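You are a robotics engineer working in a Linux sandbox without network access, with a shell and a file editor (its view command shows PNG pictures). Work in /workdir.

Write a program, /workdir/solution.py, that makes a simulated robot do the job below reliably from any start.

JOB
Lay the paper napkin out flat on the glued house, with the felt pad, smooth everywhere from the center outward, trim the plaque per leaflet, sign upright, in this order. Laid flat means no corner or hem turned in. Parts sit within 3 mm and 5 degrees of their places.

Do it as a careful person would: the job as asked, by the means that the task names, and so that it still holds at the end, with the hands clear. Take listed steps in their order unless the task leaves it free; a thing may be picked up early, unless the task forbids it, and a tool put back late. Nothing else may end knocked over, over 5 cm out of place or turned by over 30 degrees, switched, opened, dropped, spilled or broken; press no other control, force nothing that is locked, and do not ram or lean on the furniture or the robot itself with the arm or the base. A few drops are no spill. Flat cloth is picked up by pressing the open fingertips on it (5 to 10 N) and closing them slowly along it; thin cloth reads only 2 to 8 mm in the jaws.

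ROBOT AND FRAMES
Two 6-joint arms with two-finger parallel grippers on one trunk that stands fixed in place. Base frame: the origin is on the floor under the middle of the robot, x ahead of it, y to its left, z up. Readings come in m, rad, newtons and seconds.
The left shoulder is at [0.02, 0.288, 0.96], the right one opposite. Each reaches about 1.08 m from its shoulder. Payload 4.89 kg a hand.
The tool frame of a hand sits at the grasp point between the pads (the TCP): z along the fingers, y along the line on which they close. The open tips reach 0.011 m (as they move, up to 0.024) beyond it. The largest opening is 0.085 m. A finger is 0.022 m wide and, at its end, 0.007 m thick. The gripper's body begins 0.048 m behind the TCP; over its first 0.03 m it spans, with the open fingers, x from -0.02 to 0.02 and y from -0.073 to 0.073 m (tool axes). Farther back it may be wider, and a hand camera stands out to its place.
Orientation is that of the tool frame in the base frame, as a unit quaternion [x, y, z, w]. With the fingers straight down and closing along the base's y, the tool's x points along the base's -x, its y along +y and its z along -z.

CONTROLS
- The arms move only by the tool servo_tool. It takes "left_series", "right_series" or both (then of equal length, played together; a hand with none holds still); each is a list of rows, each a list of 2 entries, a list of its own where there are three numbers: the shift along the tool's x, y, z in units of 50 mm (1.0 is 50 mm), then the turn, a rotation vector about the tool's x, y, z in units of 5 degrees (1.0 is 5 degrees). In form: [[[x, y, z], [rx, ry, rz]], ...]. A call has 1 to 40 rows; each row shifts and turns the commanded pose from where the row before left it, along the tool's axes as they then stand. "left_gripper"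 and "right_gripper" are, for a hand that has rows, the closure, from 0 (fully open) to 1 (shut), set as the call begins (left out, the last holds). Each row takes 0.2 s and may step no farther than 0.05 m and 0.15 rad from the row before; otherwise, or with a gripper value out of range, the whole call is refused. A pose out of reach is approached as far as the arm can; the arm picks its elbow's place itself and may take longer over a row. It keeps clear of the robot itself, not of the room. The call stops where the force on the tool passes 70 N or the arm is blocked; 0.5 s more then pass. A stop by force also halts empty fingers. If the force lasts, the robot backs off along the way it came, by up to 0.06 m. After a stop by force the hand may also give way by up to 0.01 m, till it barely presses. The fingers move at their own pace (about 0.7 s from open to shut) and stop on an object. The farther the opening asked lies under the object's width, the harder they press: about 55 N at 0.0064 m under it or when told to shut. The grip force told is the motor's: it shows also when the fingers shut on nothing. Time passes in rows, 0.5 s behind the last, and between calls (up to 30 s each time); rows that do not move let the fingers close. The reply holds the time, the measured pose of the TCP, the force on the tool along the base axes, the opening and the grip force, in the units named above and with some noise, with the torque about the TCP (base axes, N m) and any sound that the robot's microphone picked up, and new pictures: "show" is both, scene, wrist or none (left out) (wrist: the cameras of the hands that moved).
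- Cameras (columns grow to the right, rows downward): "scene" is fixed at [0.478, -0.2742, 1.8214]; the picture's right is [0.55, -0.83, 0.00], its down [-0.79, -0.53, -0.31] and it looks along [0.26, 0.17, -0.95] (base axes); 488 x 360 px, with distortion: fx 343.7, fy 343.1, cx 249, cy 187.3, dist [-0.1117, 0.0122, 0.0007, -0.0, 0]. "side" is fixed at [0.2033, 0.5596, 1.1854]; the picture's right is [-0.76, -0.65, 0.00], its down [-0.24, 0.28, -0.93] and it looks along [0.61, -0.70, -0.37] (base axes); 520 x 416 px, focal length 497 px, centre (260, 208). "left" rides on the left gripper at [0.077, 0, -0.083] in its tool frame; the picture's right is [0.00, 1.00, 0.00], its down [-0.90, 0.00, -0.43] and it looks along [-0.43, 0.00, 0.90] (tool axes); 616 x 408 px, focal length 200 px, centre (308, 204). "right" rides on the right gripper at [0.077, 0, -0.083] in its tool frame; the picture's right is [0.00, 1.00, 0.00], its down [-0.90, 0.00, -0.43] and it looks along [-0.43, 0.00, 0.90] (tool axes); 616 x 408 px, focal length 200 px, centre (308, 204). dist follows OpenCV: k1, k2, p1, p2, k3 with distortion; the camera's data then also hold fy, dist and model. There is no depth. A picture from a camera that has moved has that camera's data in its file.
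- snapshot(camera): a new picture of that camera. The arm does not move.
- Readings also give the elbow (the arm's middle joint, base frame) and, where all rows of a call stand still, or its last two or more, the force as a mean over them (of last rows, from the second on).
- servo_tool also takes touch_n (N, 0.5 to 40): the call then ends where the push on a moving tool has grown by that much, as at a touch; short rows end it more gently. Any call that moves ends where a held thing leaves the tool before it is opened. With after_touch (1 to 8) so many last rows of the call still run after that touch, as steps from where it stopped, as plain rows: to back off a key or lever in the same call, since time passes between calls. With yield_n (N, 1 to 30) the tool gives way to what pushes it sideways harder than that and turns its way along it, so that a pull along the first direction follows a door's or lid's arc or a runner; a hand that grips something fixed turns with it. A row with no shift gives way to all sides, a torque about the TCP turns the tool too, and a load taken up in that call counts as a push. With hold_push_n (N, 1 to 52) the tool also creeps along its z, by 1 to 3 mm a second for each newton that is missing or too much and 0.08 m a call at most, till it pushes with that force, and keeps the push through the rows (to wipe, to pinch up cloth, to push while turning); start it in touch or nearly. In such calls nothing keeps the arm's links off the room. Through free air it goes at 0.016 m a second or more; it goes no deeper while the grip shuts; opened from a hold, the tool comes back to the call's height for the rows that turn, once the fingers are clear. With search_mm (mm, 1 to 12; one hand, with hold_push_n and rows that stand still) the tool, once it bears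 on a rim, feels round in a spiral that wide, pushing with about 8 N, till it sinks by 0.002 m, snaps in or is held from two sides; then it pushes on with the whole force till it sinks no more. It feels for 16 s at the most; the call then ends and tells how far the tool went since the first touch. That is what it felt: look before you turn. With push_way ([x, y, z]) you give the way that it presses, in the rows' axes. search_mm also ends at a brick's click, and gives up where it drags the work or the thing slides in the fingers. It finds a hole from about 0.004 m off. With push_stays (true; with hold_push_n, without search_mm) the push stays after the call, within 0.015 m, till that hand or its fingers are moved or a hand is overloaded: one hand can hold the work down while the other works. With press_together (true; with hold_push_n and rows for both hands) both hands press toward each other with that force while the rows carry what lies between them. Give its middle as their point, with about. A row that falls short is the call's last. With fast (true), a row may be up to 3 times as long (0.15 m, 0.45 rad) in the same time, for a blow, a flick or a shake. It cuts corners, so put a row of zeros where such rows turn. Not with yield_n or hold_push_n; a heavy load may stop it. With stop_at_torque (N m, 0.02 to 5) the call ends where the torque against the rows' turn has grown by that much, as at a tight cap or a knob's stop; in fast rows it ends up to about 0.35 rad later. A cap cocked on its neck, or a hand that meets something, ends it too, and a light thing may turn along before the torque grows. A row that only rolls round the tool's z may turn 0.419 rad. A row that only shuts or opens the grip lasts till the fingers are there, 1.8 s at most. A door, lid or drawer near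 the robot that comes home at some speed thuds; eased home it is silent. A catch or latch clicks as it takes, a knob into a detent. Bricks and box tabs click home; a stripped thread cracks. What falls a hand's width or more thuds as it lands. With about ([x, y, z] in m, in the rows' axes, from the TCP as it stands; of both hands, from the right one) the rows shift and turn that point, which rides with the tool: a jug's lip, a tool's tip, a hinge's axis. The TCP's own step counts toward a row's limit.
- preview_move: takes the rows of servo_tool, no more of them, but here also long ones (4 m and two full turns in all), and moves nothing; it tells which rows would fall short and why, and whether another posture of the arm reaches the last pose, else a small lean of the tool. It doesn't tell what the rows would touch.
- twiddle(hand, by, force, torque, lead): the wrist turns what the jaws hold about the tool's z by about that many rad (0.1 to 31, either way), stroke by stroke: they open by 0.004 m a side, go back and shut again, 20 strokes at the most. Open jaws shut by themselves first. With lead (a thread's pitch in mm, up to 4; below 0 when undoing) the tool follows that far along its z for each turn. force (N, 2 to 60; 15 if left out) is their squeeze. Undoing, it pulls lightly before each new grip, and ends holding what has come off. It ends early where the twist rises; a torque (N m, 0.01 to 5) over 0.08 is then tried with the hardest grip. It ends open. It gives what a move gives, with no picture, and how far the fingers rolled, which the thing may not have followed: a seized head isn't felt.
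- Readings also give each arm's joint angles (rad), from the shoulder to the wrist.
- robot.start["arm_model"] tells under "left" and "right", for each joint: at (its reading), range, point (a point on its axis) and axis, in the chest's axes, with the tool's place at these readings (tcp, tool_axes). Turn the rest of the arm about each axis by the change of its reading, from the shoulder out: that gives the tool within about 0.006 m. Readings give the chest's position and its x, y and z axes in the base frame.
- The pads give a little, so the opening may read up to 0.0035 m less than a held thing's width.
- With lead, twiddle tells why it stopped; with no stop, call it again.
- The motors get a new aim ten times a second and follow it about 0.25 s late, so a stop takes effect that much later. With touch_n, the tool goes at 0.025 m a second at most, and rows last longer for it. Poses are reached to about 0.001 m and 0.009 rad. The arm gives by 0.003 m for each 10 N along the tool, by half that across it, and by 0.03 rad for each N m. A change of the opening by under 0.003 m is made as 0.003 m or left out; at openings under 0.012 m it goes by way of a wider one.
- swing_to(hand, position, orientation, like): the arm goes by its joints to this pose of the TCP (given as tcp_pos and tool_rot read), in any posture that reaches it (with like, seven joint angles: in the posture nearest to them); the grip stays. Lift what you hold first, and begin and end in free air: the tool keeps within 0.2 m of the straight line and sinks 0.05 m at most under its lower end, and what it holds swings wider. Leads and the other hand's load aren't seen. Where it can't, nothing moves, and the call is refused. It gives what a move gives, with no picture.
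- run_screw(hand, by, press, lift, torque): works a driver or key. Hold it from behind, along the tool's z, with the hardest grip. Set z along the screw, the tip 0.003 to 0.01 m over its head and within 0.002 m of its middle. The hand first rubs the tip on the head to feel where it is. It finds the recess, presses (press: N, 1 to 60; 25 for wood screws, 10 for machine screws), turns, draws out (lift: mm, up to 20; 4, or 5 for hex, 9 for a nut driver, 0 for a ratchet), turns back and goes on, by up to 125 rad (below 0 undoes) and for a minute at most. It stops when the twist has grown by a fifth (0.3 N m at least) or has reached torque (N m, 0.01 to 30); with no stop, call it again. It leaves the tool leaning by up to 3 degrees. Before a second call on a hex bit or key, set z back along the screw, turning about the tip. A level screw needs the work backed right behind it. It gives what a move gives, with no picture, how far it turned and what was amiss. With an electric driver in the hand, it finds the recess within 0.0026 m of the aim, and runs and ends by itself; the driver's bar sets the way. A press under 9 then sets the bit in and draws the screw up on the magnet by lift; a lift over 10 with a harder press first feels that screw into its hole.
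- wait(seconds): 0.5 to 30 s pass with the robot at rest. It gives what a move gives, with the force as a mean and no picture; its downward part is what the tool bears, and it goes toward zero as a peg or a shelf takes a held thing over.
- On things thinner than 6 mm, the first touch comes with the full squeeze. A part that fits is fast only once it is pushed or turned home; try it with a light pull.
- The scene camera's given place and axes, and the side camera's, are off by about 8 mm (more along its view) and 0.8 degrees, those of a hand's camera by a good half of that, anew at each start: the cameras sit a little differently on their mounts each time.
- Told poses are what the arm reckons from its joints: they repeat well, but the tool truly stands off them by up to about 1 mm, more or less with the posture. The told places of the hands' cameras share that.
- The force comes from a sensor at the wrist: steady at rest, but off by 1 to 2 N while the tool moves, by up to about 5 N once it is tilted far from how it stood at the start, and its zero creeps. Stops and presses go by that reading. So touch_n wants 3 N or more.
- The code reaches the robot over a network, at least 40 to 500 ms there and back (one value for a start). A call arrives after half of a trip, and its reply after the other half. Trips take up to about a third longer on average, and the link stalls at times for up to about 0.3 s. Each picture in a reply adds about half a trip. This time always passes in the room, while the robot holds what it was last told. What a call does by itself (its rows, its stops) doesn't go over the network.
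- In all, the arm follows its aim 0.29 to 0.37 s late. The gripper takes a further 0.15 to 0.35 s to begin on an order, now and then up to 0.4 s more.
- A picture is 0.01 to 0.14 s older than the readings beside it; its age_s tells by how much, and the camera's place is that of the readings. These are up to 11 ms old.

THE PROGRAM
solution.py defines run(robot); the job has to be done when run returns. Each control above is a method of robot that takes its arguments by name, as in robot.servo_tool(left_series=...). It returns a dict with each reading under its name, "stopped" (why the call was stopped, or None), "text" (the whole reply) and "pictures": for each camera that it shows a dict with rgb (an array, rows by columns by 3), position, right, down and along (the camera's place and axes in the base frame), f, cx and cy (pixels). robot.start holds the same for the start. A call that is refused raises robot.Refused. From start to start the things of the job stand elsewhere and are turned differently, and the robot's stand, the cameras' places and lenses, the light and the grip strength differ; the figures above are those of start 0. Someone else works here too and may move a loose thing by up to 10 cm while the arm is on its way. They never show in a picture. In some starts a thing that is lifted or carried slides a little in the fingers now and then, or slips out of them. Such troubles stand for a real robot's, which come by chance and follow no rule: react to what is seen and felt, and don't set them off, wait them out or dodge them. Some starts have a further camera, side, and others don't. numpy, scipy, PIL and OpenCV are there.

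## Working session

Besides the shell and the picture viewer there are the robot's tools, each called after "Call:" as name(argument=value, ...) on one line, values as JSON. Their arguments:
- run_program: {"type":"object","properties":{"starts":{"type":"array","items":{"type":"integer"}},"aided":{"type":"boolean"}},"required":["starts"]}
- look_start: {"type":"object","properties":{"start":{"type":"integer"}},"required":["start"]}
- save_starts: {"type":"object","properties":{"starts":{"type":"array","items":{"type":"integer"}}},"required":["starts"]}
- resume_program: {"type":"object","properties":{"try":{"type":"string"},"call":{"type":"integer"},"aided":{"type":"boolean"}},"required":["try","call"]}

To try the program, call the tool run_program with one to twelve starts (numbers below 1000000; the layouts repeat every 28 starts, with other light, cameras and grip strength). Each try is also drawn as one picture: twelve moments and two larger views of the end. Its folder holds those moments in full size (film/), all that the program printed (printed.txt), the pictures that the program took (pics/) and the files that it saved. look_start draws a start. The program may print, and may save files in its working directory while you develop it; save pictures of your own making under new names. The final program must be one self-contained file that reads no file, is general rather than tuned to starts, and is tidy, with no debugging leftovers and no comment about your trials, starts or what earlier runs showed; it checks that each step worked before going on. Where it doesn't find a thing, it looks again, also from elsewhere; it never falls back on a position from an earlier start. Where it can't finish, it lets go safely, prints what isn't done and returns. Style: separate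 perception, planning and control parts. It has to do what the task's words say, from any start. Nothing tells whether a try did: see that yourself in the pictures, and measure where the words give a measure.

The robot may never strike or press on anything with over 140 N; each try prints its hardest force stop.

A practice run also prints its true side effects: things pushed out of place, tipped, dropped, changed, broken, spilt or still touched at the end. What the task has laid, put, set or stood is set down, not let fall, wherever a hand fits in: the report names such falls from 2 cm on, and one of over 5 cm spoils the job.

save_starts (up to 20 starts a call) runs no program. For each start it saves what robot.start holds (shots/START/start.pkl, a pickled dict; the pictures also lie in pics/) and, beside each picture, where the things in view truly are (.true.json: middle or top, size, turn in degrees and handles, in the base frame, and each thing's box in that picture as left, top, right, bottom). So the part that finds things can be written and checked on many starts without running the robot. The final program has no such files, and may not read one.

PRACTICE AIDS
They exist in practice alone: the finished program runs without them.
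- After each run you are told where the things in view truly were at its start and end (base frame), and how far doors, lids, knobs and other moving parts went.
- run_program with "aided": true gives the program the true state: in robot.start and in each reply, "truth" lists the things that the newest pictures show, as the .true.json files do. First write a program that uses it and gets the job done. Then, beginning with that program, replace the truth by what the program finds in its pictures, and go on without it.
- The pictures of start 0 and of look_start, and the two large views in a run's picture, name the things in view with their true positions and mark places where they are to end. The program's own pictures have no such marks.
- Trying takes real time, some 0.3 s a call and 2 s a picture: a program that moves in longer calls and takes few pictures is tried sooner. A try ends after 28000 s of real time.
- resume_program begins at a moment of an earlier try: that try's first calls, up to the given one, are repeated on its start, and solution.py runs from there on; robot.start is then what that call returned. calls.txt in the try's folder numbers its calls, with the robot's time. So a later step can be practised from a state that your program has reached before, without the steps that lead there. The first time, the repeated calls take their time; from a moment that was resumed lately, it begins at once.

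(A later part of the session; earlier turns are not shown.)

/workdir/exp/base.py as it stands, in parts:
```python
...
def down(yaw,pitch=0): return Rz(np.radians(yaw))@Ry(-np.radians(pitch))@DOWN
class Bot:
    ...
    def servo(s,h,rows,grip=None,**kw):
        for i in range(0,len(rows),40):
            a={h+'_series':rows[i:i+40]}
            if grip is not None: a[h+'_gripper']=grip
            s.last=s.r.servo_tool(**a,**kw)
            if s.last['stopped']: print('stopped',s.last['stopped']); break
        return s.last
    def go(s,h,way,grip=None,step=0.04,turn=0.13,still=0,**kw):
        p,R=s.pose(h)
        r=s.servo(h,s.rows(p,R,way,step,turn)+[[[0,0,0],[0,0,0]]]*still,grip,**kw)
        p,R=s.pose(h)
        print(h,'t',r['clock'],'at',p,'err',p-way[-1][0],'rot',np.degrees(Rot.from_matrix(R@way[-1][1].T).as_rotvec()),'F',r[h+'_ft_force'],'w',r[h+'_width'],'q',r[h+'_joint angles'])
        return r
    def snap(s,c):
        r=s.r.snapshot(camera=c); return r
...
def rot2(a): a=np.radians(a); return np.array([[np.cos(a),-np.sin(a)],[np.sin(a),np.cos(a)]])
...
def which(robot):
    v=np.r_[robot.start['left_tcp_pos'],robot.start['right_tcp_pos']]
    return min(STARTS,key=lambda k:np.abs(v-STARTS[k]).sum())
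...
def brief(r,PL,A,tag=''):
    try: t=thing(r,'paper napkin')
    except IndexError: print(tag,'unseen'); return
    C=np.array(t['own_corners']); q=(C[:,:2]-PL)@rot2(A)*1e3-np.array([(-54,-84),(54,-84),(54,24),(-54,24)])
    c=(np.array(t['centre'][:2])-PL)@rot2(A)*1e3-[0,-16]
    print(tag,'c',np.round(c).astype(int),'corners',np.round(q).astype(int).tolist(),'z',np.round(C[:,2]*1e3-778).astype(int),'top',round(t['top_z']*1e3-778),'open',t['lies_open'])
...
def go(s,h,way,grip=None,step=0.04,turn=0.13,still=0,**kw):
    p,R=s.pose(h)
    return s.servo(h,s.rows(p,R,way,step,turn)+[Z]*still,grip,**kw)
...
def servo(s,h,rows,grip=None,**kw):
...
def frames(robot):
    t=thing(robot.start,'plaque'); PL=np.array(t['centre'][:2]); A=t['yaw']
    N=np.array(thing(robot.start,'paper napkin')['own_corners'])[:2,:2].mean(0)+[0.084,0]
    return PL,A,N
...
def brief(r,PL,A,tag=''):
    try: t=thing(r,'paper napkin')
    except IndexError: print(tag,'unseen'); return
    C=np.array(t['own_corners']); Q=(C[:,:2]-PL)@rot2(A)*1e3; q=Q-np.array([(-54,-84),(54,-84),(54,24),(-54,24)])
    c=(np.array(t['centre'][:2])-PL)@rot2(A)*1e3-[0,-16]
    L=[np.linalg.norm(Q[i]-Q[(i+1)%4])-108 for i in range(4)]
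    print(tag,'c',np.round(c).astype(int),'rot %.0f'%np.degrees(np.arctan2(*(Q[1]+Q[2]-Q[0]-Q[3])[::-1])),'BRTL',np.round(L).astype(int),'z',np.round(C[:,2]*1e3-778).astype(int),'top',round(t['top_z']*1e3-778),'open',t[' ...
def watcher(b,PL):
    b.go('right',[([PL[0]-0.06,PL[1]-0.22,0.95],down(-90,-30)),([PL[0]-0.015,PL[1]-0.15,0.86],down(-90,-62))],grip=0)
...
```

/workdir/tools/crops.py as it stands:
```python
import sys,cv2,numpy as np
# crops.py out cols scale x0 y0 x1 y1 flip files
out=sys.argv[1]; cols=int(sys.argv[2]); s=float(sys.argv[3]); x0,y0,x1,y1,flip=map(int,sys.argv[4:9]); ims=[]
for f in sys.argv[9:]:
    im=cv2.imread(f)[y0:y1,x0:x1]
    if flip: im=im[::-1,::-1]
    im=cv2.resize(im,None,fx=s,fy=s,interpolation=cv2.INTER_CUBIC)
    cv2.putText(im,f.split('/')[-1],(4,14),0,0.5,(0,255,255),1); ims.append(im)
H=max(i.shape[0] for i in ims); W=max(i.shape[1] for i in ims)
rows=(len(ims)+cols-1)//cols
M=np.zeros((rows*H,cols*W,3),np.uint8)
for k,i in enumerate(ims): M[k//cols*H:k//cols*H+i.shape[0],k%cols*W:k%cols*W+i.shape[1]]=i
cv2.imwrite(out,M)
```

Call:
run_program(starts=[1,3,4,5,6,8,12,29,31,32,33,34], aided=true)

```text
start 1: the program ran to its end; ended at 51 s after 27 calls; force stops 0; side effects: none; picture: runs/033_start1/film.png
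truly, at the start (base frame, m): paper napkin middle [0.732, 0.222, 0.741], its own corners [[0.664, 0.276, 0.74], [0.664, 0.168, 0.74], [0.772, 0.168, 0.74], [0.773, 0.276, 0.741]], 100% lying open; glued house top [0.793, -0.001, 0.778], turned -95.0 degrees; felt pad middle [0.857, 0.266, 0.759], turned -132.0 degrees; plaque middle [0.805, -0.002, 0.759], turned -95.0 degrees; roof slat middle [0.87, -0.259, 0.756], turned 80.0 degrees; roof slat middle [0.719, -0.481, 0.756], turned 167.0 degrees; chimney middle [0.642, -0.357, 0.755], turned -8.0 degrees; flat tree middle [0.774, -0.243, 0.753], turned -72.0 degrees; flat tree middle [0.731, -0.349, 0.753], turned 28.0 degrees; star middle [0.673, -0.212, 0.75], turned -96.0 degrees; snowflake disc middle [0.72, 0.314, 0.75], turned -100.0 degrees; noel sign middle [0.952, -0.396, 0.75], turned 171.0 degrees; gold tree middle [0.677, 0.407, 0.772], turned 180.0 degrees; tiny house middle [0.677, 0.475, 0.773], turned -84.0 degrees
truly, at the end (base frame, m): paper napkin middle [0.792, -0.003, 0.787], its own corners [[0.733, 0.052, 0.782], [0.732, -0.05, 0.794], [0.823, -0.053, 0.794], [0.83, 0.044, 0.792]], 90% lying open; glued house top [0.793, -0.001, 0.778], turned -95.0 degrees; felt pad middle [0.857, 0.266, 0.759], turned -132.0 degrees; plaque middle [0.805, -0.002, 0.759], turned -95.0 degrees; roof slat middle [0.87, -0.259, 0.756], turned 80.0 degrees; roof slat middle [0.719, -0.481, 0.756], turned 167.0 degrees; chimney middle [0.642, -0.357, 0.755], turned -8.0 degrees; flat tree middle [0.774, -0.243, 0.753], turned -72.0 degrees; flat tree middle [0.731, -0.349, 0.753], turned 28.0 degrees; star middle [0.673, -0.212, 0.75], turned -96.0 degrees; snowflake disc middle [0.72, 0.314, 0.75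], turned -100.0 degrees; noel sign middle [0.952, -0.396, 0.75], turned 171.0 degrees; leaflet middle [1.096, -0.116, 0.873], turned -86.0 degrees; gold tree middle [0.677, 0.407, 0.772], turned 180.0 degrees
{'v': -16} 0.0016
over c [1 2] rot 2 BRTL [-33 -24 -23   0] z [58 41 60 57] top 88 open 0.8
free c [1 1] rot 0 BRTL [ -3 -15  -7   1] z [3 0 9 1] top 21 open 1.0
spread 10 -16 -90 c [2 3] rot 3 BRTL [ -6 -17 -11 -11] z [ 4 16 16 14] top 26 open 0.9

start 3: the program ran to its end; ended at 64 s after 27 calls; force stops 0; side effects: none; picture: runs/033_start3/film.png
truly, at the start (base frame, m): paper napkin middle [0.732, 0.222, 0.741], its own corners [[0.664, 0.276, 0.74], [0.664, 0.168, 0.74], [0.772, 0.168, 0.74], [0.773, 0.276, 0.741]], 100% lying open; glued house top [0.765, 0.014, 0.778], turned -89.0 degrees; felt pad middle [0.902, 0.368, 0.759], turned 14.0 degrees; plaque middle [0.777, 0.014, 0.759], turned -89.0 degrees; roof slat middle [0.832, -0.328, 0.756], turned 160.0 degrees; roof slat middle [0.716, -0.399, 0.756], turned -58.0 degrees; chimney middle [0.67, -0.194, 0.755], turned 4.0 degrees; flat tree middle [0.771, -0.221, 0.753], turned -179.0 degrees; flat tree middle [0.929, -0.195, 0.753], turned -35.0 degrees; star middle [0.84, -0.427, 0.75], turned 75.0 degrees; snowflake disc middle [0.64, 0.355, 0.75], turned 94.0 degrees; noel sign middle [0.682, -0.489, 0.75], turned 178.0 degrees; gold tree middle [0.677, 0.407, 0.772], turned 180.0 degrees
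truly, at the end (base frame, m): paper napkin middle [0.762, 0.012, 0.786], its own corners [[0.693, 0.059, 0.783], [0.708, -0.046, 0.796], [0.792, -0.027, 0.795], [0.794, 0.058, 0.795]], 90% lying open; glued house top [0.765, 0.014, 0.778], turned -89.0 degrees; felt pad middle [0.902, 0.368, 0.759], turned 14.0 degrees; plaque middle [0.777, 0.014, 0.759], turned -89.0 degrees; roof slat middle [0.832, -0.328, 0.756], turned 160.0 degrees; roof slat middle [0.716, -0.399, 0.756], turned -58.0 degrees; chimney middle [0.67, -0.194, 0.755], turned 4.0 degrees; flat tree middle [0.771, -0.221, 0.753], turned -179.0 degrees; flat tree middle [0.929, -0.195, 0.753], turned -35.0 degrees; star middle [0.84, -0.427, 0.75], turned 75.0 degrees; snowflake disc middle [0.64, 0.355, 0.75], turned 94.0 degrees; noel sign middle [0.682, -0.489, 0.75], turned 178.0 degrees; leaflet middle [1.149, -0.119, 0.873], turned -89.0 degrees; gold tree middle [0.677, 0.407, 0.772], turned 180.0 degrees
{'v': 0} 0.0015
over c [3 2] rot 0 BRTL [-37 -24 -39   1] z [44 38 51 46] top 87 open 0.74
free c [1 2] rot -0 BRTL [ -1 -16  -9   0] z [10  0  3 10] top 18 open 1.0
spread 10 0 -90 c [2 1] rot 3 BRTL [ -2 -22 -23  -7] z [ 5 18 17 17] top 28 open 0.9

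start 4: the program ran to its end; ended at 58 s after 27 calls; force stops 0; side effects: none; picture: runs/033_start4/film.png
truly, at the start (base frame, m): paper napkin middle [0.732, 0.222, 0.741], its own corners [[0.664, 0.276, 0.74], [0.664, 0.168, 0.74], [0.772, 0.168, 0.74], [0.773, 0.276, 0.741]], 100% lying open; glued house top [0.797, -0.001, 0.778], turned -91.0 degrees; felt pad middle [0.797, 0.327, 0.759], turned 149.0 degrees; plaque middle [0.809, -0.002, 0.759], turned -91.0 degrees; roof slat middle [0.644, -0.235, 0.756], turned 111.0 degrees; roof slat middle [0.805, -0.454, 0.756], turned -83.0 degrees; chimney middle [0.682, -0.473, 0.755], turned 59.0 degrees; flat tree middle [0.928, -0.213, 0.753], turned -66.0 degrees; flat tree middle [0.891, -0.331, 0.753], turned 125.0 degrees; star middle [0.693, -0.367, 0.75], turned -150.0 degrees; snowflake disc middle [0.664, 0.339, 0.75], turned -132.0 degrees; noel sign middle [0.749, -0.261, 0.75], turned -117.0 degrees
truly, at the end (base frame, m): paper napkin middle [0.795, -0.001, 0.787], its own corners [[0.74, 0.051, 0.795], [0.739, -0.045, 0.806], [0.828, -0.05, 0.778], [0.829, 0.048, 0.792]], 89% lying open; glued house top [0.797, -0.001, 0.778], turned -91.0 degrees; felt pad middle [0.797, 0.327, 0.759], turned 149.0 degrees; plaque middle [0.809, -0.002, 0.759], turned -91.0 degrees; roof slat middle [0.644, -0.235, 0.756], turned 111.0 degrees; roof slat middle [0.805, -0.454, 0.756], turned -83.0 degrees; chimney middle [0.682, -0.473, 0.755], turned 59.0 degrees; flat tree middle [0.928, -0.213, 0.753], turned -66.0 degrees; flat tree middle [0.891, -0.331, 0.753], turned 125.0 degrees; star middle [0.693, -0.367, 0.75], turned -150.0 degrees; snowflake disc middle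 [0.664, 0.339, 0.75], turned -132.0 degrees; noel sign middle [0.749, -0.261, 0.75], turned -117.0 degrees; leaflet middle [1.139, 0.065, 0.873], turned -103.0 degrees; gold tree middle [0.677, 0.407, 0.772], turned 180.0 degrees
{'v': -24} 0.0019
over c [-3  0] rot -6 BRTL [-60  -2 -34  -9] z [39 36 42 55] top 86 open 0.72
free c [-1  0] rot -2 BRTL [-1  0 -2 -9] z [0 1 0 1] top 13 open 1.0
spread 10 -24 -90 c [-1  2] rot 0 BRTL [-12 -19 -10 -19] z [17 28  0 14] top 33 open 0.89

start 5: the program ran to its end; ended at 48 s after 27 calls; force stops 0; side effects: none; picture: runs/033_start5/film.png
truly, at the start (base frame, m): paper napkin middle [0.732, 0.222, 0.741], its own corners [[0.664, 0.276, 0.74], [0.664, 0.168, 0.74], [0.772, 0.168, 0.74], [0.773, 0.276, 0.741]], 100% lying open; glued house top [0.753, 0.012, 0.778], turned -92.0 degrees; felt pad middle [0.85, 0.346, 0.759], turned 143.0 degrees; plaque middle [0.765, 0.012, 0.759], turned -92.0 degrees; roof slat middle [0.633, -0.208, 0.756], turned -87.0 degrees; roof slat middle [0.778, -0.456, 0.756], turned -169.0 degrees; chimney middle [0.709, -0.346, 0.755], turned -44.0 degrees; flat tree middle [0.773, -0.193, 0.753], turned -178.0 degrees; flat tree middle [0.883, -0.365, 0.753], turned 95.0 degrees; star middle [0.885, -0.197, 0.75], turned -171.0 degrees; snowflake disc middle [0.726, 0.334, 0.75], turned 167.0 degrees; noel sign middle [0.692, -0.2, 0.75], turned -87.0 degrees; gold tree middle [0.677, 0.407, 0.772], turned 180.0 degrees; tiny house middle [0.677, 0.475, 0.773], turned -84.0 degrees
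truly, at the end (base frame, m): paper napkin middle [0.751, 0.008, 0.787], its own corners [[0.703, 0.067, 0.8], [0.69, -0.034, 0.81], [0.773, -0.036, 0.797], [0.789, 0.047, 0.784]], 82% lying open; glued house top [0.753, 0.012, 0.778], turned -92.0 degrees; felt pad middle [0.85, 0.346, 0.759], turned 143.0 degrees; plaque middle [0.765, 0.012, 0.759], turned -92.0 degrees; roof slat middle [0.633, -0.208, 0.756], turned -87.0 degrees; roof slat middle [0.778, -0.456, 0.756], turned -169.0 degrees; chimney middle [0.709, -0.346, 0.755], turned -44.0 degrees; flat tree middle [0.773, -0.193, 0.753], turned -178.0 degrees; flat tree middle [0.883, -0.365, 0.753], turned 95.0 degrees; star middle [0.885, -0.197, 0.75], turned -171.0 degrees; snowflake disc middle [0.726, 0.334, 0.75], turned 167.0 degrees; noel sign middle [0.692, -0.2, 0.75], turned -87.0 degrees; leaflet middle [1.11, -0.057, 0.873], turned -77.0 degrees; gold tree middle [0.677, 0.407, 0.772], turned 180.0 degrees
{'w': 27} 0.0018
over c [ 1 -1] rot -0 BRTL [-31 -10 -23  -3] z [63 61 61 71] top 99 open 0.79
free c [5 0] rot -6 BRTL [ -8  -9 -14   0] z [11  5 15  2] top 23 open 0.95
spread 10 -8 -90 c [4 2] rot -7 BRTL [ -6 -25 -23 -20] z [22 32 19  6] top 32 open 0.82

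start 6: the program ran to its end; ended at 53 s after 27 calls; force stops 0; side effects: none; picture: runs/033_start6/film.png
truly, at the start (base frame, m): paper napkin middle [0.732, 0.222, 0.741], its own corners [[0.664, 0.276, 0.74], [0.664, 0.168, 0.74], [0.772, 0.168, 0.74], [0.773, 0.276, 0.741]], 100% lying open; glued house top [0.78, 0.021, 0.778], turned -91.0 degrees; felt pad middle [0.873, 0.216, 0.759], turned 81.0 degrees; plaque middle [0.792, 0.02, 0.759], turned -91.0 degrees; roof slat middle [0.711, -0.258, 0.756], turned -85.0 degrees; roof slat middle [0.683, -0.412, 0.756], turned -92.0 degrees; chimney middle [0.835, -0.45, 0.755], turned -145.0 degrees; flat tree middle [0.815, -0.188, 0.753], turned 85.0 degrees; flat tree middle [0.627, -0.365, 0.753], turned 178.0 degrees; star middle [0.993, -0.17, 0.75], turned 5.0 degrees; snowflake disc middle [0.816, 0.322, 0.75], turned 162.0 degrees; noel sign middle [0.932, -0.369, 0.75], turned -169.0 degrees; gold tree middle [0.677, 0.407, 0.772], turned 180.0 degrees
truly, at the end (base frame, m): paper napkin middle [0.731, 0.222, 0.742], its own corners [[0.662, 0.273, 0.74], [0.666, 0.167, 0.74], [0.767, 0.171, 0.741], [0.771, 0.274, 0.741]], 100% lying open; glued house top [0.78, 0.021, 0.778], turned -91.0 degrees; felt pad middle [0.873, 0.216, 0.759], turned 81.0 degrees; plaque middle [0.792, 0.021, 0.759], turned -91.0 degrees; roof slat middle [0.711, -0.258, 0.756], turned -85.0 degrees; roof slat middle [0.683, -0.412, 0.756], turned -92.0 degrees; chimney middle [0.835, -0.45, 0.755], turned -145.0 degrees; flat tree middle [0.815, -0.188, 0.753], turned 85.0 degrees; flat tree middle [0.627, -0.365, 0.753], turned 178.0 degrees; star middle [0.993, -0.17, 0.75],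 turned 5.0 degrees; snowflake disc middle [0.816, 0.322, 0.75], turned 162.0 degrees; noel sign middle [0.932, -0.369, 0.75], turned -169.0 degrees; leaflet middle [1.101, 0.11, 0.873], turned -98.0 degrees; gold tree middle [0.677, 0.407, 0.772], turned 180.0 degrees
{'wc': 5} 0.0047
over c [-201  -49] rot 1 BRTL [-2 -7 -5  1] z [-38 -38 -37 -37] top -24 open 1.0
free c [-201  -49] rot 1 BRTL [-2 -7 -5  1] z [-38 -38 -37 -37] top -24 open 1.0
spread 10 -8 -90 c [-201  -49] rot 1 BRTL [-2 -7 -5  1] z [-38 -38 -37 -37] top -24 open 1.0

start 8: the program ran to its end; ended at 57 s after 27 calls; force stops 0; side effects: none; picture: runs/033_start8/film.png
truly, at the start (base frame, m): paper napkin middle [0.732, 0.222, 0.741], its own corners [[0.664, 0.276, 0.74], [0.664, 0.168, 0.74], [0.772, 0.168, 0.74], [0.773, 0.276, 0.741]], 100% lying open; glued house top [0.775, 0.0, 0.778], turned -90.0 degrees; felt pad middle [0.786, 0.362, 0.759], turned -101.0 degrees; plaque middle [0.787, 0.0, 0.759], turned -90.0 degrees; roof slat middle [0.937, -0.246, 0.756], turned 132.0 degrees; roof slat middle [0.867, -0.412, 0.756], turned -168.0 degrees; chimney middle [0.724, -0.301, 0.755], turned -180.0 degrees; flat tree middle [0.774, -0.197, 0.753], turned 175.0 degrees; flat tree middle [0.785, -0.304, 0.753], turned -1.0 degrees; star middle [0.647, -0.288, 0.75], turned -20.0 degrees; snowflake disc middle [0.907, 0.202, 0.75], turned -117.0 degrees; noel sign middle [0.679, -0.18, 0.75], turned -20.0 degrees; gold tree middle [0.677, 0.407, 0.772], turned 180.0 degrees; tiny house middle [0.677, 0.475, 0.773], turned -84.0 degrees
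truly, at the end (base frame, m): paper napkin middle [0.769, -0.006, 0.784], its own corners [[0.704, 0.041, 0.785], [0.714, -0.062, 0.794], [0.803, -0.05, 0.793], [0.799, 0.043, 0.78]], 90% lying open; glued house top [0.775, 0.0, 0.778], turned -90.0 degrees; felt pad middle [0.786, 0.362, 0.759], turned -101.0 degrees; plaque middle [0.787, 0.0, 0.759], turned -90.0 degrees; roof slat middle [0.937, -0.246, 0.756], turned 132.0 degrees; roof slat middle [0.867, -0.412, 0.756], turned -168.0 degrees; chimney middle [0.724, -0.301, 0.755], turned -180.0 degrees; flat tree middle [0.774, -0.197, 0.753], turned 175.0 degrees; flat tree middle [0.785, -0.304, 0.753], turned -1.0 degrees; star middle [0.647, -0.288, 0.75], turned -20.0 degrees; snowflake disc middle [0.907, 0.202, 0.75], turned -117.0 degrees; noel sign middle [0.679, -0.18, 0.75], turned -20.0 degrees; leaflet middle [1.093, 0.061, 0.873], turned -96.0 degrees; gold tree middle [0.677, 0.407, 0.772], turned 180.0 degrees
{'u': 4} 0.0016
over c [ 7 -8] rot 4 BRTL [-42 -20 -18 -12] z [79 70 67 42] top 113 open 0.72
free c [ 6 -2] rot 4 BRTL [-22  -5  -9   0] z [ 4  3 12  2] top 31 open 0.93
spread 10 -8 -90 c [ 6 -2] rot 4 BRTL [ -5 -18 -15 -13] z [ 7 16 15  2] top 23 open 0.9

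start 12: the program ran to its end; ended at 56 s after 27 calls; force stops 0; side effects: none; picture: runs/033_start12/film.png
truly, at the start (base frame, m): paper napkin middle [0.732, 0.222, 0.741], its own corners [[0.664, 0.276, 0.74], [0.664, 0.168, 0.74], [0.772, 0.168, 0.74], [0.773, 0.276, 0.741]], 100% lying open; glued house top [0.784, 0.006, 0.778], turned -94.0 degrees; felt pad middle [0.86, 0.344, 0.759], turned -152.0 degrees; plaque middle [0.796, 0.005, 0.759], turned -94.0 degrees; roof slat middle [0.81, -0.454, 0.756], turned 177.0 degrees; roof slat middle [0.698, -0.431, 0.756], turned 95.0 degrees; chimney middle [0.915, -0.203, 0.755], turned -41.0 degrees; flat tree middle [0.936, -0.328, 0.753], turned -157.0 degrees; flat tree middle [0.789, -0.246, 0.753], turned -139.0 degrees; star middle [0.613, -0.229, 0.75], turned 132.0 degrees; snowflake disc middle [0.738, 0.309, 0.75], turned 162.0 degrees; noel sign middle [0.705, -0.218, 0.75], turned 101.0 degrees; gold tree middle [0.677, 0.407, 0.772], turned 180.0 degrees; tiny house middle [0.677, 0.475, 0.773], turned -84.0 degrees
truly, at the end (base frame, m): paper napkin middle [0.783, 0.004, 0.789], its own corners [[0.741, 0.06, 0.807], [0.723, -0.035, 0.813], [0.81, -0.043, 0.792], [0.812, 0.051, 0.794]], 82% lying open; glued house top [0.784, 0.006, 0.778], turned -94.0 degrees; felt pad middle [0.86, 0.344, 0.759], turned -152.0 degrees; plaque middle [0.796, 0.005, 0.759], turned -94.0 degrees; roof slat middle [0.81, -0.454, 0.756], turned 177.0 degrees; roof slat middle [0.698, -0.431, 0.756], turned 95.0 degrees; chimney middle [0.915, -0.203, 0.755], turned -41.0 degrees; flat tree middle [0.936, -0.328, 0.753], turned -157.0 degrees; flat tree middle [0.789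, -0.246, 0.753], turned -139.0 degrees; star middle [0.613, -0.229, 0.75], turned 132.0 degrees; snowflake disc middle [0.738, 0.309, 0.75], turned 162.0 degrees; noel sign middle [0.705, -0.218, 0.75], turned 101.0 degrees; leaflet middle [1.114, 0.114, 0.873], turned -99.0 degrees; gold tree middle [0.677, 0.407, 0.772], turned 180.0 degrees
{'u': -4} 0.0016
over c [ 1 -1] rot 7 BRTL [-27  -5 -23  -7] z [86 57 48 75] top 104 open 0.79
free c [4 0] rot 2 BRTL [-11  -3  -8  -9] z [ 7 11  1 13] top 30 open 0.96
spread 10 -8 -90 c [2 3] rot -2 BRTL [-11 -21 -14 -36] z [29 35 14 16] top 35 open 0.82

start 29: the program ran to its end; ended at 49 s after 17 calls; force stops 0; side effects: none; picture: runs/033_start29/film.png
truly, at the start (base frame, m): paper napkin middle [0.732, 0.222, 0.741], its own corners [[0.664, 0.276, 0.74], [0.664, 0.168, 0.74], [0.772, 0.168, 0.74], [0.772, 0.276, 0.741]], 100% lying open; glued house top [0.793, 0.0, 0.778], turned -95.0 degrees; felt pad middle [0.857, 0.266, 0.759], turned -132.0 degrees; plaque middle [0.805, -0.001, 0.759], turned -95.0 degrees; roof slat middle [0.87, -0.259, 0.756], turned 80.0 degrees; roof slat middle [0.72, -0.48, 0.756], turned 167.0 degrees; chimney middle [0.642, -0.357, 0.755], turned -8.0 degrees; flat tree middle [0.775, -0.243, 0.753], turned -72.0 degrees; flat tree middle [0.731, -0.348, 0.753], turned 28.0 degrees; star middle [0.673, -0.212, 0.75], turned -95.0 degrees; snowflake disc middle [0.72, 0.314, 0.75], turned -100.0 degrees; noel sign middle [0.952, -0.396, 0.75], turned 171.0 degrees; gold tree middle [0.677, 0.407, 0.772], turned -180.0 degrees; tiny house middle [0.677, 0.475, 0.773], turned -84.0 degrees
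truly, at the end (base frame, m): paper napkin middle [0.785, -0.001, 0.783], its own corners [[0.721, 0.04, 0.797], [0.717, -0.043, 0.785], [0.82, -0.056, 0.778], [0.824, 0.05, 0.781]], 99% lying open; glued house top [0.793, 0.0, 0.778], turned -95.0 degrees; felt pad middle [0.857, 0.266, 0.759], turned -132.0 degrees; plaque middle [0.805, -0.001, 0.759], turned -95.0 degrees; roof slat middle [0.87, -0.259, 0.756], turned 80.0 degrees; roof slat middle [0.72, -0.48, 0.756], turned 167.0 degrees; chimney middle [0.642, -0.357, 0.755], turned -8.0 degrees; flat tree middle [0.775, -0.243, 0.753], turned -72.0 degrees; flat tree middle [0.731, -0.348, 0.753], turned 28.0 degrees; star middle [0.673, -0.212, 0.75], turned -95.0 degrees; snowflake disc middle [0.72, 0.314, 0.75], turned -100.0 degrees; noel sign middle [0.952, -0.396, 0.75], turned 171.0 degrees; leaflet middle [1.096, -0.115, 0.873], turned -86.0 degrees; gold tree middle [0.677, 0.407, 0.772], turned -180.0 degrees
{'v': -45} 0.0017
over c [ 2 -5] rot -4 BRTL [-31 -17 -13  -8] z [75 47 53 61] top 86 open 0.86
free c [ 2 -4] rot 3 BRTL [-25  -4  -2  -5] z [19  7  0  3] top 19 open 0.99

start 31: the program ran to its end; ended at 40 s after 17 calls; force stops 0; side effects: none; picture: runs/033_start31/film.png
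truly, at the start (base frame, m): paper napkin middle [0.732, 0.222, 0.741], its own corners [[0.664, 0.276, 0.74], [0.664, 0.168, 0.74], [0.772, 0.168, 0.74], [0.773, 0.276, 0.741]], 100% lying open; glued house top [0.765, 0.014, 0.778], turned -89.0 degrees; felt pad middle [0.902, 0.368, 0.759], turned 14.0 degrees; plaque middle [0.777, 0.014, 0.759], turned -89.0 degrees; roof slat middle [0.832, -0.328, 0.756], turned 160.0 degrees; roof slat middle [0.716, -0.399, 0.756], turned -58.0 degrees; chimney middle [0.67, -0.194, 0.755], turned 4.0 degrees; flat tree middle [0.771, -0.221, 0.753], turned -179.0 degrees; flat tree middle [0.929, -0.195, 0.753], turned -35.0 degrees; star middle [0.84, -0.427, 0.75], turned 75.0 degrees; snowflake disc middle [0.64, 0.355, 0.75], turned 94.0 degrees; noel sign middle [0.682, -0.489, 0.75], turned 178.0 degrees; gold tree middle [0.677, 0.407, 0.772], turned 180.0 degrees
truly, at the end (base frame, m): paper napkin middle [0.76, 0.011, 0.78], its own corners [[0.692, 0.064, 0.782], [0.691, -0.038, 0.785], [0.799, -0.043, 0.779], [0.801, 0.064, 0.779]], 100% lying open; glued house top [0.765, 0.014, 0.778], turned -89.0 degrees; felt pad middle [0.902, 0.368, 0.759], turned 14.0 degrees; plaque middle [0.777, 0.014, 0.759], turned -89.0 degrees; roof slat middle [0.832, -0.328, 0.756], turned 160.0 degrees; roof slat middle [0.716, -0.399, 0.756], turned -58.0 degrees; chimney middle [0.67, -0.194, 0.755], turned 4.0 degrees; flat tree middle [0.771, -0.221, 0.753], turned -179.0 degrees; flat tree middle [0.929, -0.195, 0.753], turned -35.0 degrees; star middle [0.84, -0.427, 0.75], turned 75.0 degrees; snowflake disc middle [0.64, 0.355, 0.75], turned 94.0 degrees; noel sign middle [0.682, -0.489, 0.75], turned 178.0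 degrees; leaflet middle [1.149, -0.119, 0.873], turned -89.0 degrees; gold tree middle [0.677, 0.407, 0.772], turned 180.0 degrees
{'v': -72} 0.0014
over c [ 2 -7] rot -4 BRTL [-51 -15  -5 -10] z [56 38 60 46] top 87 open 0.7
free c [ 3 -1] rot -2 BRTL [-6  0 -1  1] z [4 7 1 1] top 7 open 1.0

start 32: the program ran to its end; ended at 44 s after 17 calls; force stops 0; side effects: none; picture: runs/033_start32/film.png
truly, at the start (base frame, m): paper napkin middle [0.732, 0.222, 0.741], its own corners [[0.664, 0.276, 0.74], [0.664, 0.168, 0.74], [0.772, 0.168, 0.74], [0.772, 0.276, 0.741]], 100% lying open; glued house top [0.797, -0.001, 0.778], turned -91.0 degrees; felt pad middle [0.797, 0.327, 0.759], turned 149.0 degrees; plaque middle [0.809, -0.001, 0.759], turned -91.0 degrees; roof slat middle [0.644, -0.234, 0.756], turned 111.0 degrees; roof slat middle [0.805, -0.454, 0.756], turned -83.0 degrees; chimney middle [0.682, -0.472, 0.755], turned 59.0 degrees; flat tree middle [0.928, -0.212, 0.753], turned -66.0 degrees; flat tree middle [0.891, -0.331, 0.753], turned 125.0 degrees; star middle [0.693, -0.366, 0.75], turned -150.0 degrees; snowflake disc middle [0.663, 0.339, 0.75], turned -132.0 degrees; noel sign middle [0.749, -0.26, 0.75], turned -117.0 degrees; gold tree middle [0.677, 0.407, 0.772], turned -180.0 degrees; tiny house middle [0.677, 0.475, 0.773], turned -84.0 degrees
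truly, at the end (base frame, m): paper napkin middle [0.799, -0.002, 0.781], its own corners [[0.733, 0.054, 0.778], [0.732, -0.054, 0.778], [0.84, -0.053, 0.781], [0.836, 0.049, 0.786]], 100% lying open; glued house top [0.797, -0.001, 0.778], turned -91.0 degrees; felt pad middle [0.797, 0.327, 0.759], turned 149.0 degrees; plaque middle [0.809, -0.001, 0.759], turned -91.0 degrees; roof slat middle [0.644, -0.234, 0.756], turned 111.0 degrees; roof slat middle [0.805, -0.454, 0.756], turned -83.0 degrees; chimney middle [0.682, -0.472, 0.755], turned 59.0 degrees; flat tree middle [0.928, -0.212, 0.753], turned -66.0 degrees; flat tree middle [0.891, -0.331, 0.753], turned 125.0 degrees; star middle [0.693, -0.366, 0.75], turned -150.0 degrees; snowflake disc middle [0.663, 0.339, 0.75], turned -132.0 degrees; noel sign middle [0.749, -0.26, 0.75], turned -117.0 degrees; leaflet middle [1.139, 0.066, 0.873], turned -103.0 degrees
{'v': 55} 0.0016
over c [-6 22] rot 5 BRTL [-11 -31 -20 -38] z [27  0 63 67] top 88 open 0.6
free c [1 6] rot 2 BRTL [ 0  0 -6 -5] z [0 0 3 8] top 16 open 1.0

start 33: the program ran to its end; ended at 59 s after 27 calls; force stops 0; side effects: none; picture: runs/033_start33/film.png
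truly, at the start (base frame, m): paper napkin middle [0.732, 0.222, 0.741], its own corners [[0.664, 0.276, 0.74], [0.664, 0.168, 0.74], [0.772, 0.168, 0.74], [0.773, 0.276, 0.741]], 100% lying open; glued house top [0.753, 0.012, 0.778], turned -92.0 degrees; felt pad middle [0.85, 0.346, 0.759], turned 143.0 degrees; plaque middle [0.765, 0.012, 0.759], turned -92.0 degrees; roof slat middle [0.633, -0.208, 0.756], turned -87.0 degrees; roof slat middle [0.778, -0.456, 0.756], turned -169.0 degrees; chimney middle [0.709, -0.346, 0.755], turned -44.0 degrees; flat tree middle [0.773, -0.193, 0.753], turned -178.0 degrees; flat tree middle [0.883, -0.365, 0.753], turned 95.0 degrees; star middle [0.885, -0.197, 0.75], turned -171.0 degrees; snowflake disc middle [0.726, 0.334, 0.75], turned 167.0 degrees; noel sign middle [0.692, -0.2, 0.75], turned -87.0 degrees; gold tree middle [0.677, 0.407, 0.772], turned 180.0 degrees
truly, at the end (base frame, m): paper napkin middle [0.75, 0.011, 0.785], its own corners [[0.685, 0.061, 0.796], [0.69, -0.042, 0.787], [0.78, -0.036, 0.792], [0.788, 0.059, 0.782]], 94% lying open; glued house top [0.753, 0.012, 0.778], turned -92.0 degrees; felt pad middle [0.85, 0.346, 0.759], turned 143.0 degrees; plaque middle [0.765, 0.012, 0.759], turned -92.0 degrees; roof slat middle [0.633, -0.208, 0.756], turned -87.0 degrees; roof slat middle [0.778, -0.456, 0.756], turned -169.0 degrees; chimney middle [0.709, -0.346, 0.755], turned -44.0 degrees; flat tree middle [0.773, -0.193, 0.753], turned -178.0 degrees; flat tree middle [0.883, -0.365, 0.753], turned 95.0 degrees; star middle [0.885, -0.197, 0.75], turned -171.0 degrees; snowflake disc middle [0.726, 0.334, 0.75], turned 167.0 degrees; noel sign middle [0.692, -0.2, 0.75],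 turned -87.0 degrees; leaflet middle [1.11, -0.057, 0.873], turned -77.0 degrees; gold tree middle [0.677, 0.407, 0.772], turned 180.0 degrees
{'N': 2.5} 0.0017
over c [2 0] rot -2 BRTL [-38 -13 -35   1] z [48 43 45 52] top 87 open 0.75
free c [1 0] rot -1 BRTL [-1 -8 -5  1] z [0 0 2 0] top 15 open 1.0
spread 10 -8 -90 c [2 1] rot 1 BRTL [ -5 -18 -13  -5] z [18  9 14  4] top 29 open 0.94

start 34: the program ran to its end; ended at 73 s after 31 calls; force stops 0; side effects: none; picture: runs/033_start34/film.png
truly, at the start (base frame, m): paper napkin middle [0.732, 0.222, 0.741], its own corners [[0.664, 0.276, 0.74], [0.664, 0.168, 0.74], [0.772, 0.168, 0.74], [0.773, 0.276, 0.741]], 100% lying open; glued house top [0.78, 0.021, 0.778], turned -91.0 degrees; felt pad middle [0.873, 0.216, 0.759], turned 81.0 degrees; plaque middle [0.792, 0.02, 0.759], turned -91.0 degrees; roof slat middle [0.711, -0.258, 0.756], turned -85.0 degrees; roof slat middle [0.683, -0.412, 0.756], turned -92.0 degrees; chimney middle [0.835, -0.45, 0.755], turned -145.0 degrees; flat tree middle [0.815, -0.188, 0.753], turned 85.0 degrees; flat tree middle [0.627, -0.365, 0.753], turned 178.0 degrees; star middle [0.993, -0.17, 0.75], turned 5.0 degrees; snowflake disc middle [0.816, 0.322, 0.75], turned 162.0 degrees; noel sign middle [0.932, -0.369, 0.75], turned -169.0 degrees; gold tree middle [0.677, 0.407, 0.772], turned 180.0 degrees; tiny house middle [0.677, 0.475, 0.773], turned -84.0 degrees
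truly, at the end (base frame, m): paper napkin middle [0.773, 0.018, 0.787], its own corners [[0.712, 0.069, 0.794], [0.714, -0.035, 0.792], [0.804, -0.028, 0.794], [0.806, 0.066, 0.79]], 91% lying open; glued house top [0.78, 0.021, 0.778], turned -91.0 degrees; felt pad middle [0.873, 0.216, 0.759], turned 81.0 degrees; plaque middle [0.792, 0.02, 0.759], turned -91.0 degrees; roof slat middle [0.711, -0.258, 0.756], turned -85.0 degrees; roof slat middle [0.683, -0.412, 0.756], turned -92.0 degrees; chimney middle [0.835, -0.45, 0.755], turned -145.0 degrees; flat tree middle [0.815, -0.188, 0.753], turned 85.0 degrees; flat tree middle [0.627, -0.365, 0.753], turned 178.0 degrees; star middle [0.993, -0.17, 0.75], turned 5.0 degrees; snowflake disc middle [0.816, 0.322, 0.75], turned 162.0 degrees; noel sign middle [0.932, -0.369, 0.75], turned -169.0 degrees; leaflet middle [1.101, 0.11, 0.873], turned -98.0 degrees; gold tree middle [0.677, 0.407, 0.772], turned 180.0 degrees
{'n': 6} 0.0017
over c [4 0] rot -0 BRTL [-46 -20 -41  -1] z [34 44 50 43] top 87 open 0.68
free c [ 2 -1] rot -1 BRTL [-3 -8 -6 -2] z [6 0 4 1] top 16 open 1.0
spread 10 -8 -90 c [ 2 -3] rot 1 BRTL [ -4 -18 -14 -14] z [16 14 16 12] top 28 open 0.91
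```

```bash
cd /workdir; python3 tools/crops.py v/a.png 3 2.6 210 110 400 240 1 $(ls runs/033_start31/pics/*right.png | tail -2) $(ls runs/033_start32/pics/*right.png | tail -1) $(ls runs/033_start4/pics/*right.png | tail -2) $(ls runs/033_start12/pics/*right.png | tail -1)
```

```text
(no output)
```

View /workdir/v/a.png

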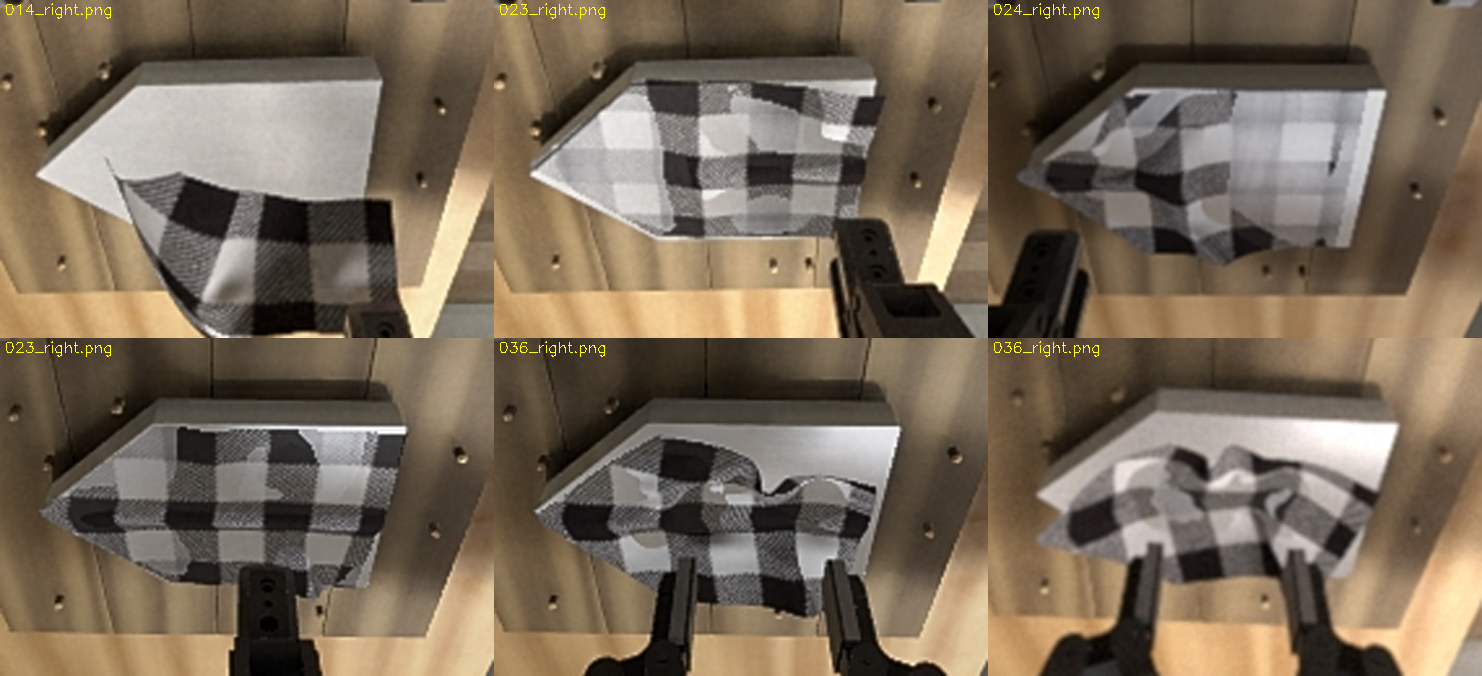

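```bash
cd /workdir; cat > exp/e26.py <<'EOF'
V={1:dict(v=-86),3:dict(v=-80),4:dict(v=-76),5:dict(v=-72),6:dict(v=-66),8:dict(v=-76,w=16),12:dict(v=-76,w=23)}
def pick2(b,h,N0,u=0,v=-8,w=19,wc=0,N=5,n=3,yaw=0):
    x,y=N0+rot2(-90)@[u/1e3,v/1e3]; g0=1-w/85
    b.go(h,[([x,y,0.82],down(yaw))],grip=g0)
    b.go(h,[([x,y,0.773],down(yaw))])
    b.go(h,[([x,y,0.75],down(yaw))],step=0.002,touch_n=3)
    b.servo(h,[Z]*6,hold_push_n=N)
    for g in np.linspace(g0,1-wc/85,n+1)[1:]: b.servo(h,[Z]*3,grip=float(g),hold_push_n=N)
    b.go(h,[([x,y,0.88],down(yaw))],step=0.02)
    return u,v,g0
def run(robot):
    b=Bot(robot); h='left'; k=which(robot); PL,A,N=frames(robot)
    watcher(b,PL)
    u,v,g0=pick2(b,h,N,**V[k]); print(V[k],b.last[h+'_width'])
    X,Y=PL+rot2(A)@[u/1e3,v/1e3]; R=down(A+90)
    b.go(h,[([X,Y,0.88],R)],step=0.02); brief(b.snap('right'),PL,A,'over')
    b.go(h,[([X,Y,0.812],R)],step=0.01); brief(b.snap('right'),PL,A,'low')
    b.go(h,[([X,Y,0.79],R)],step=0.002,touch_n=3)
    b.servo(h,[Z]*3,hold_push_n=4)
    for g in ((1+g0)/2,g0): b.servo(h,[Z]*3,grip=g,hold_push_n=4)
    b.go(h,[([X,Y,0.85],R)],step=0.01); brief(b.snap('right'),PL,A,'free')
EOF
cat exp/base.py exp/e26.py > solution.py
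```

```text
(no output)
```

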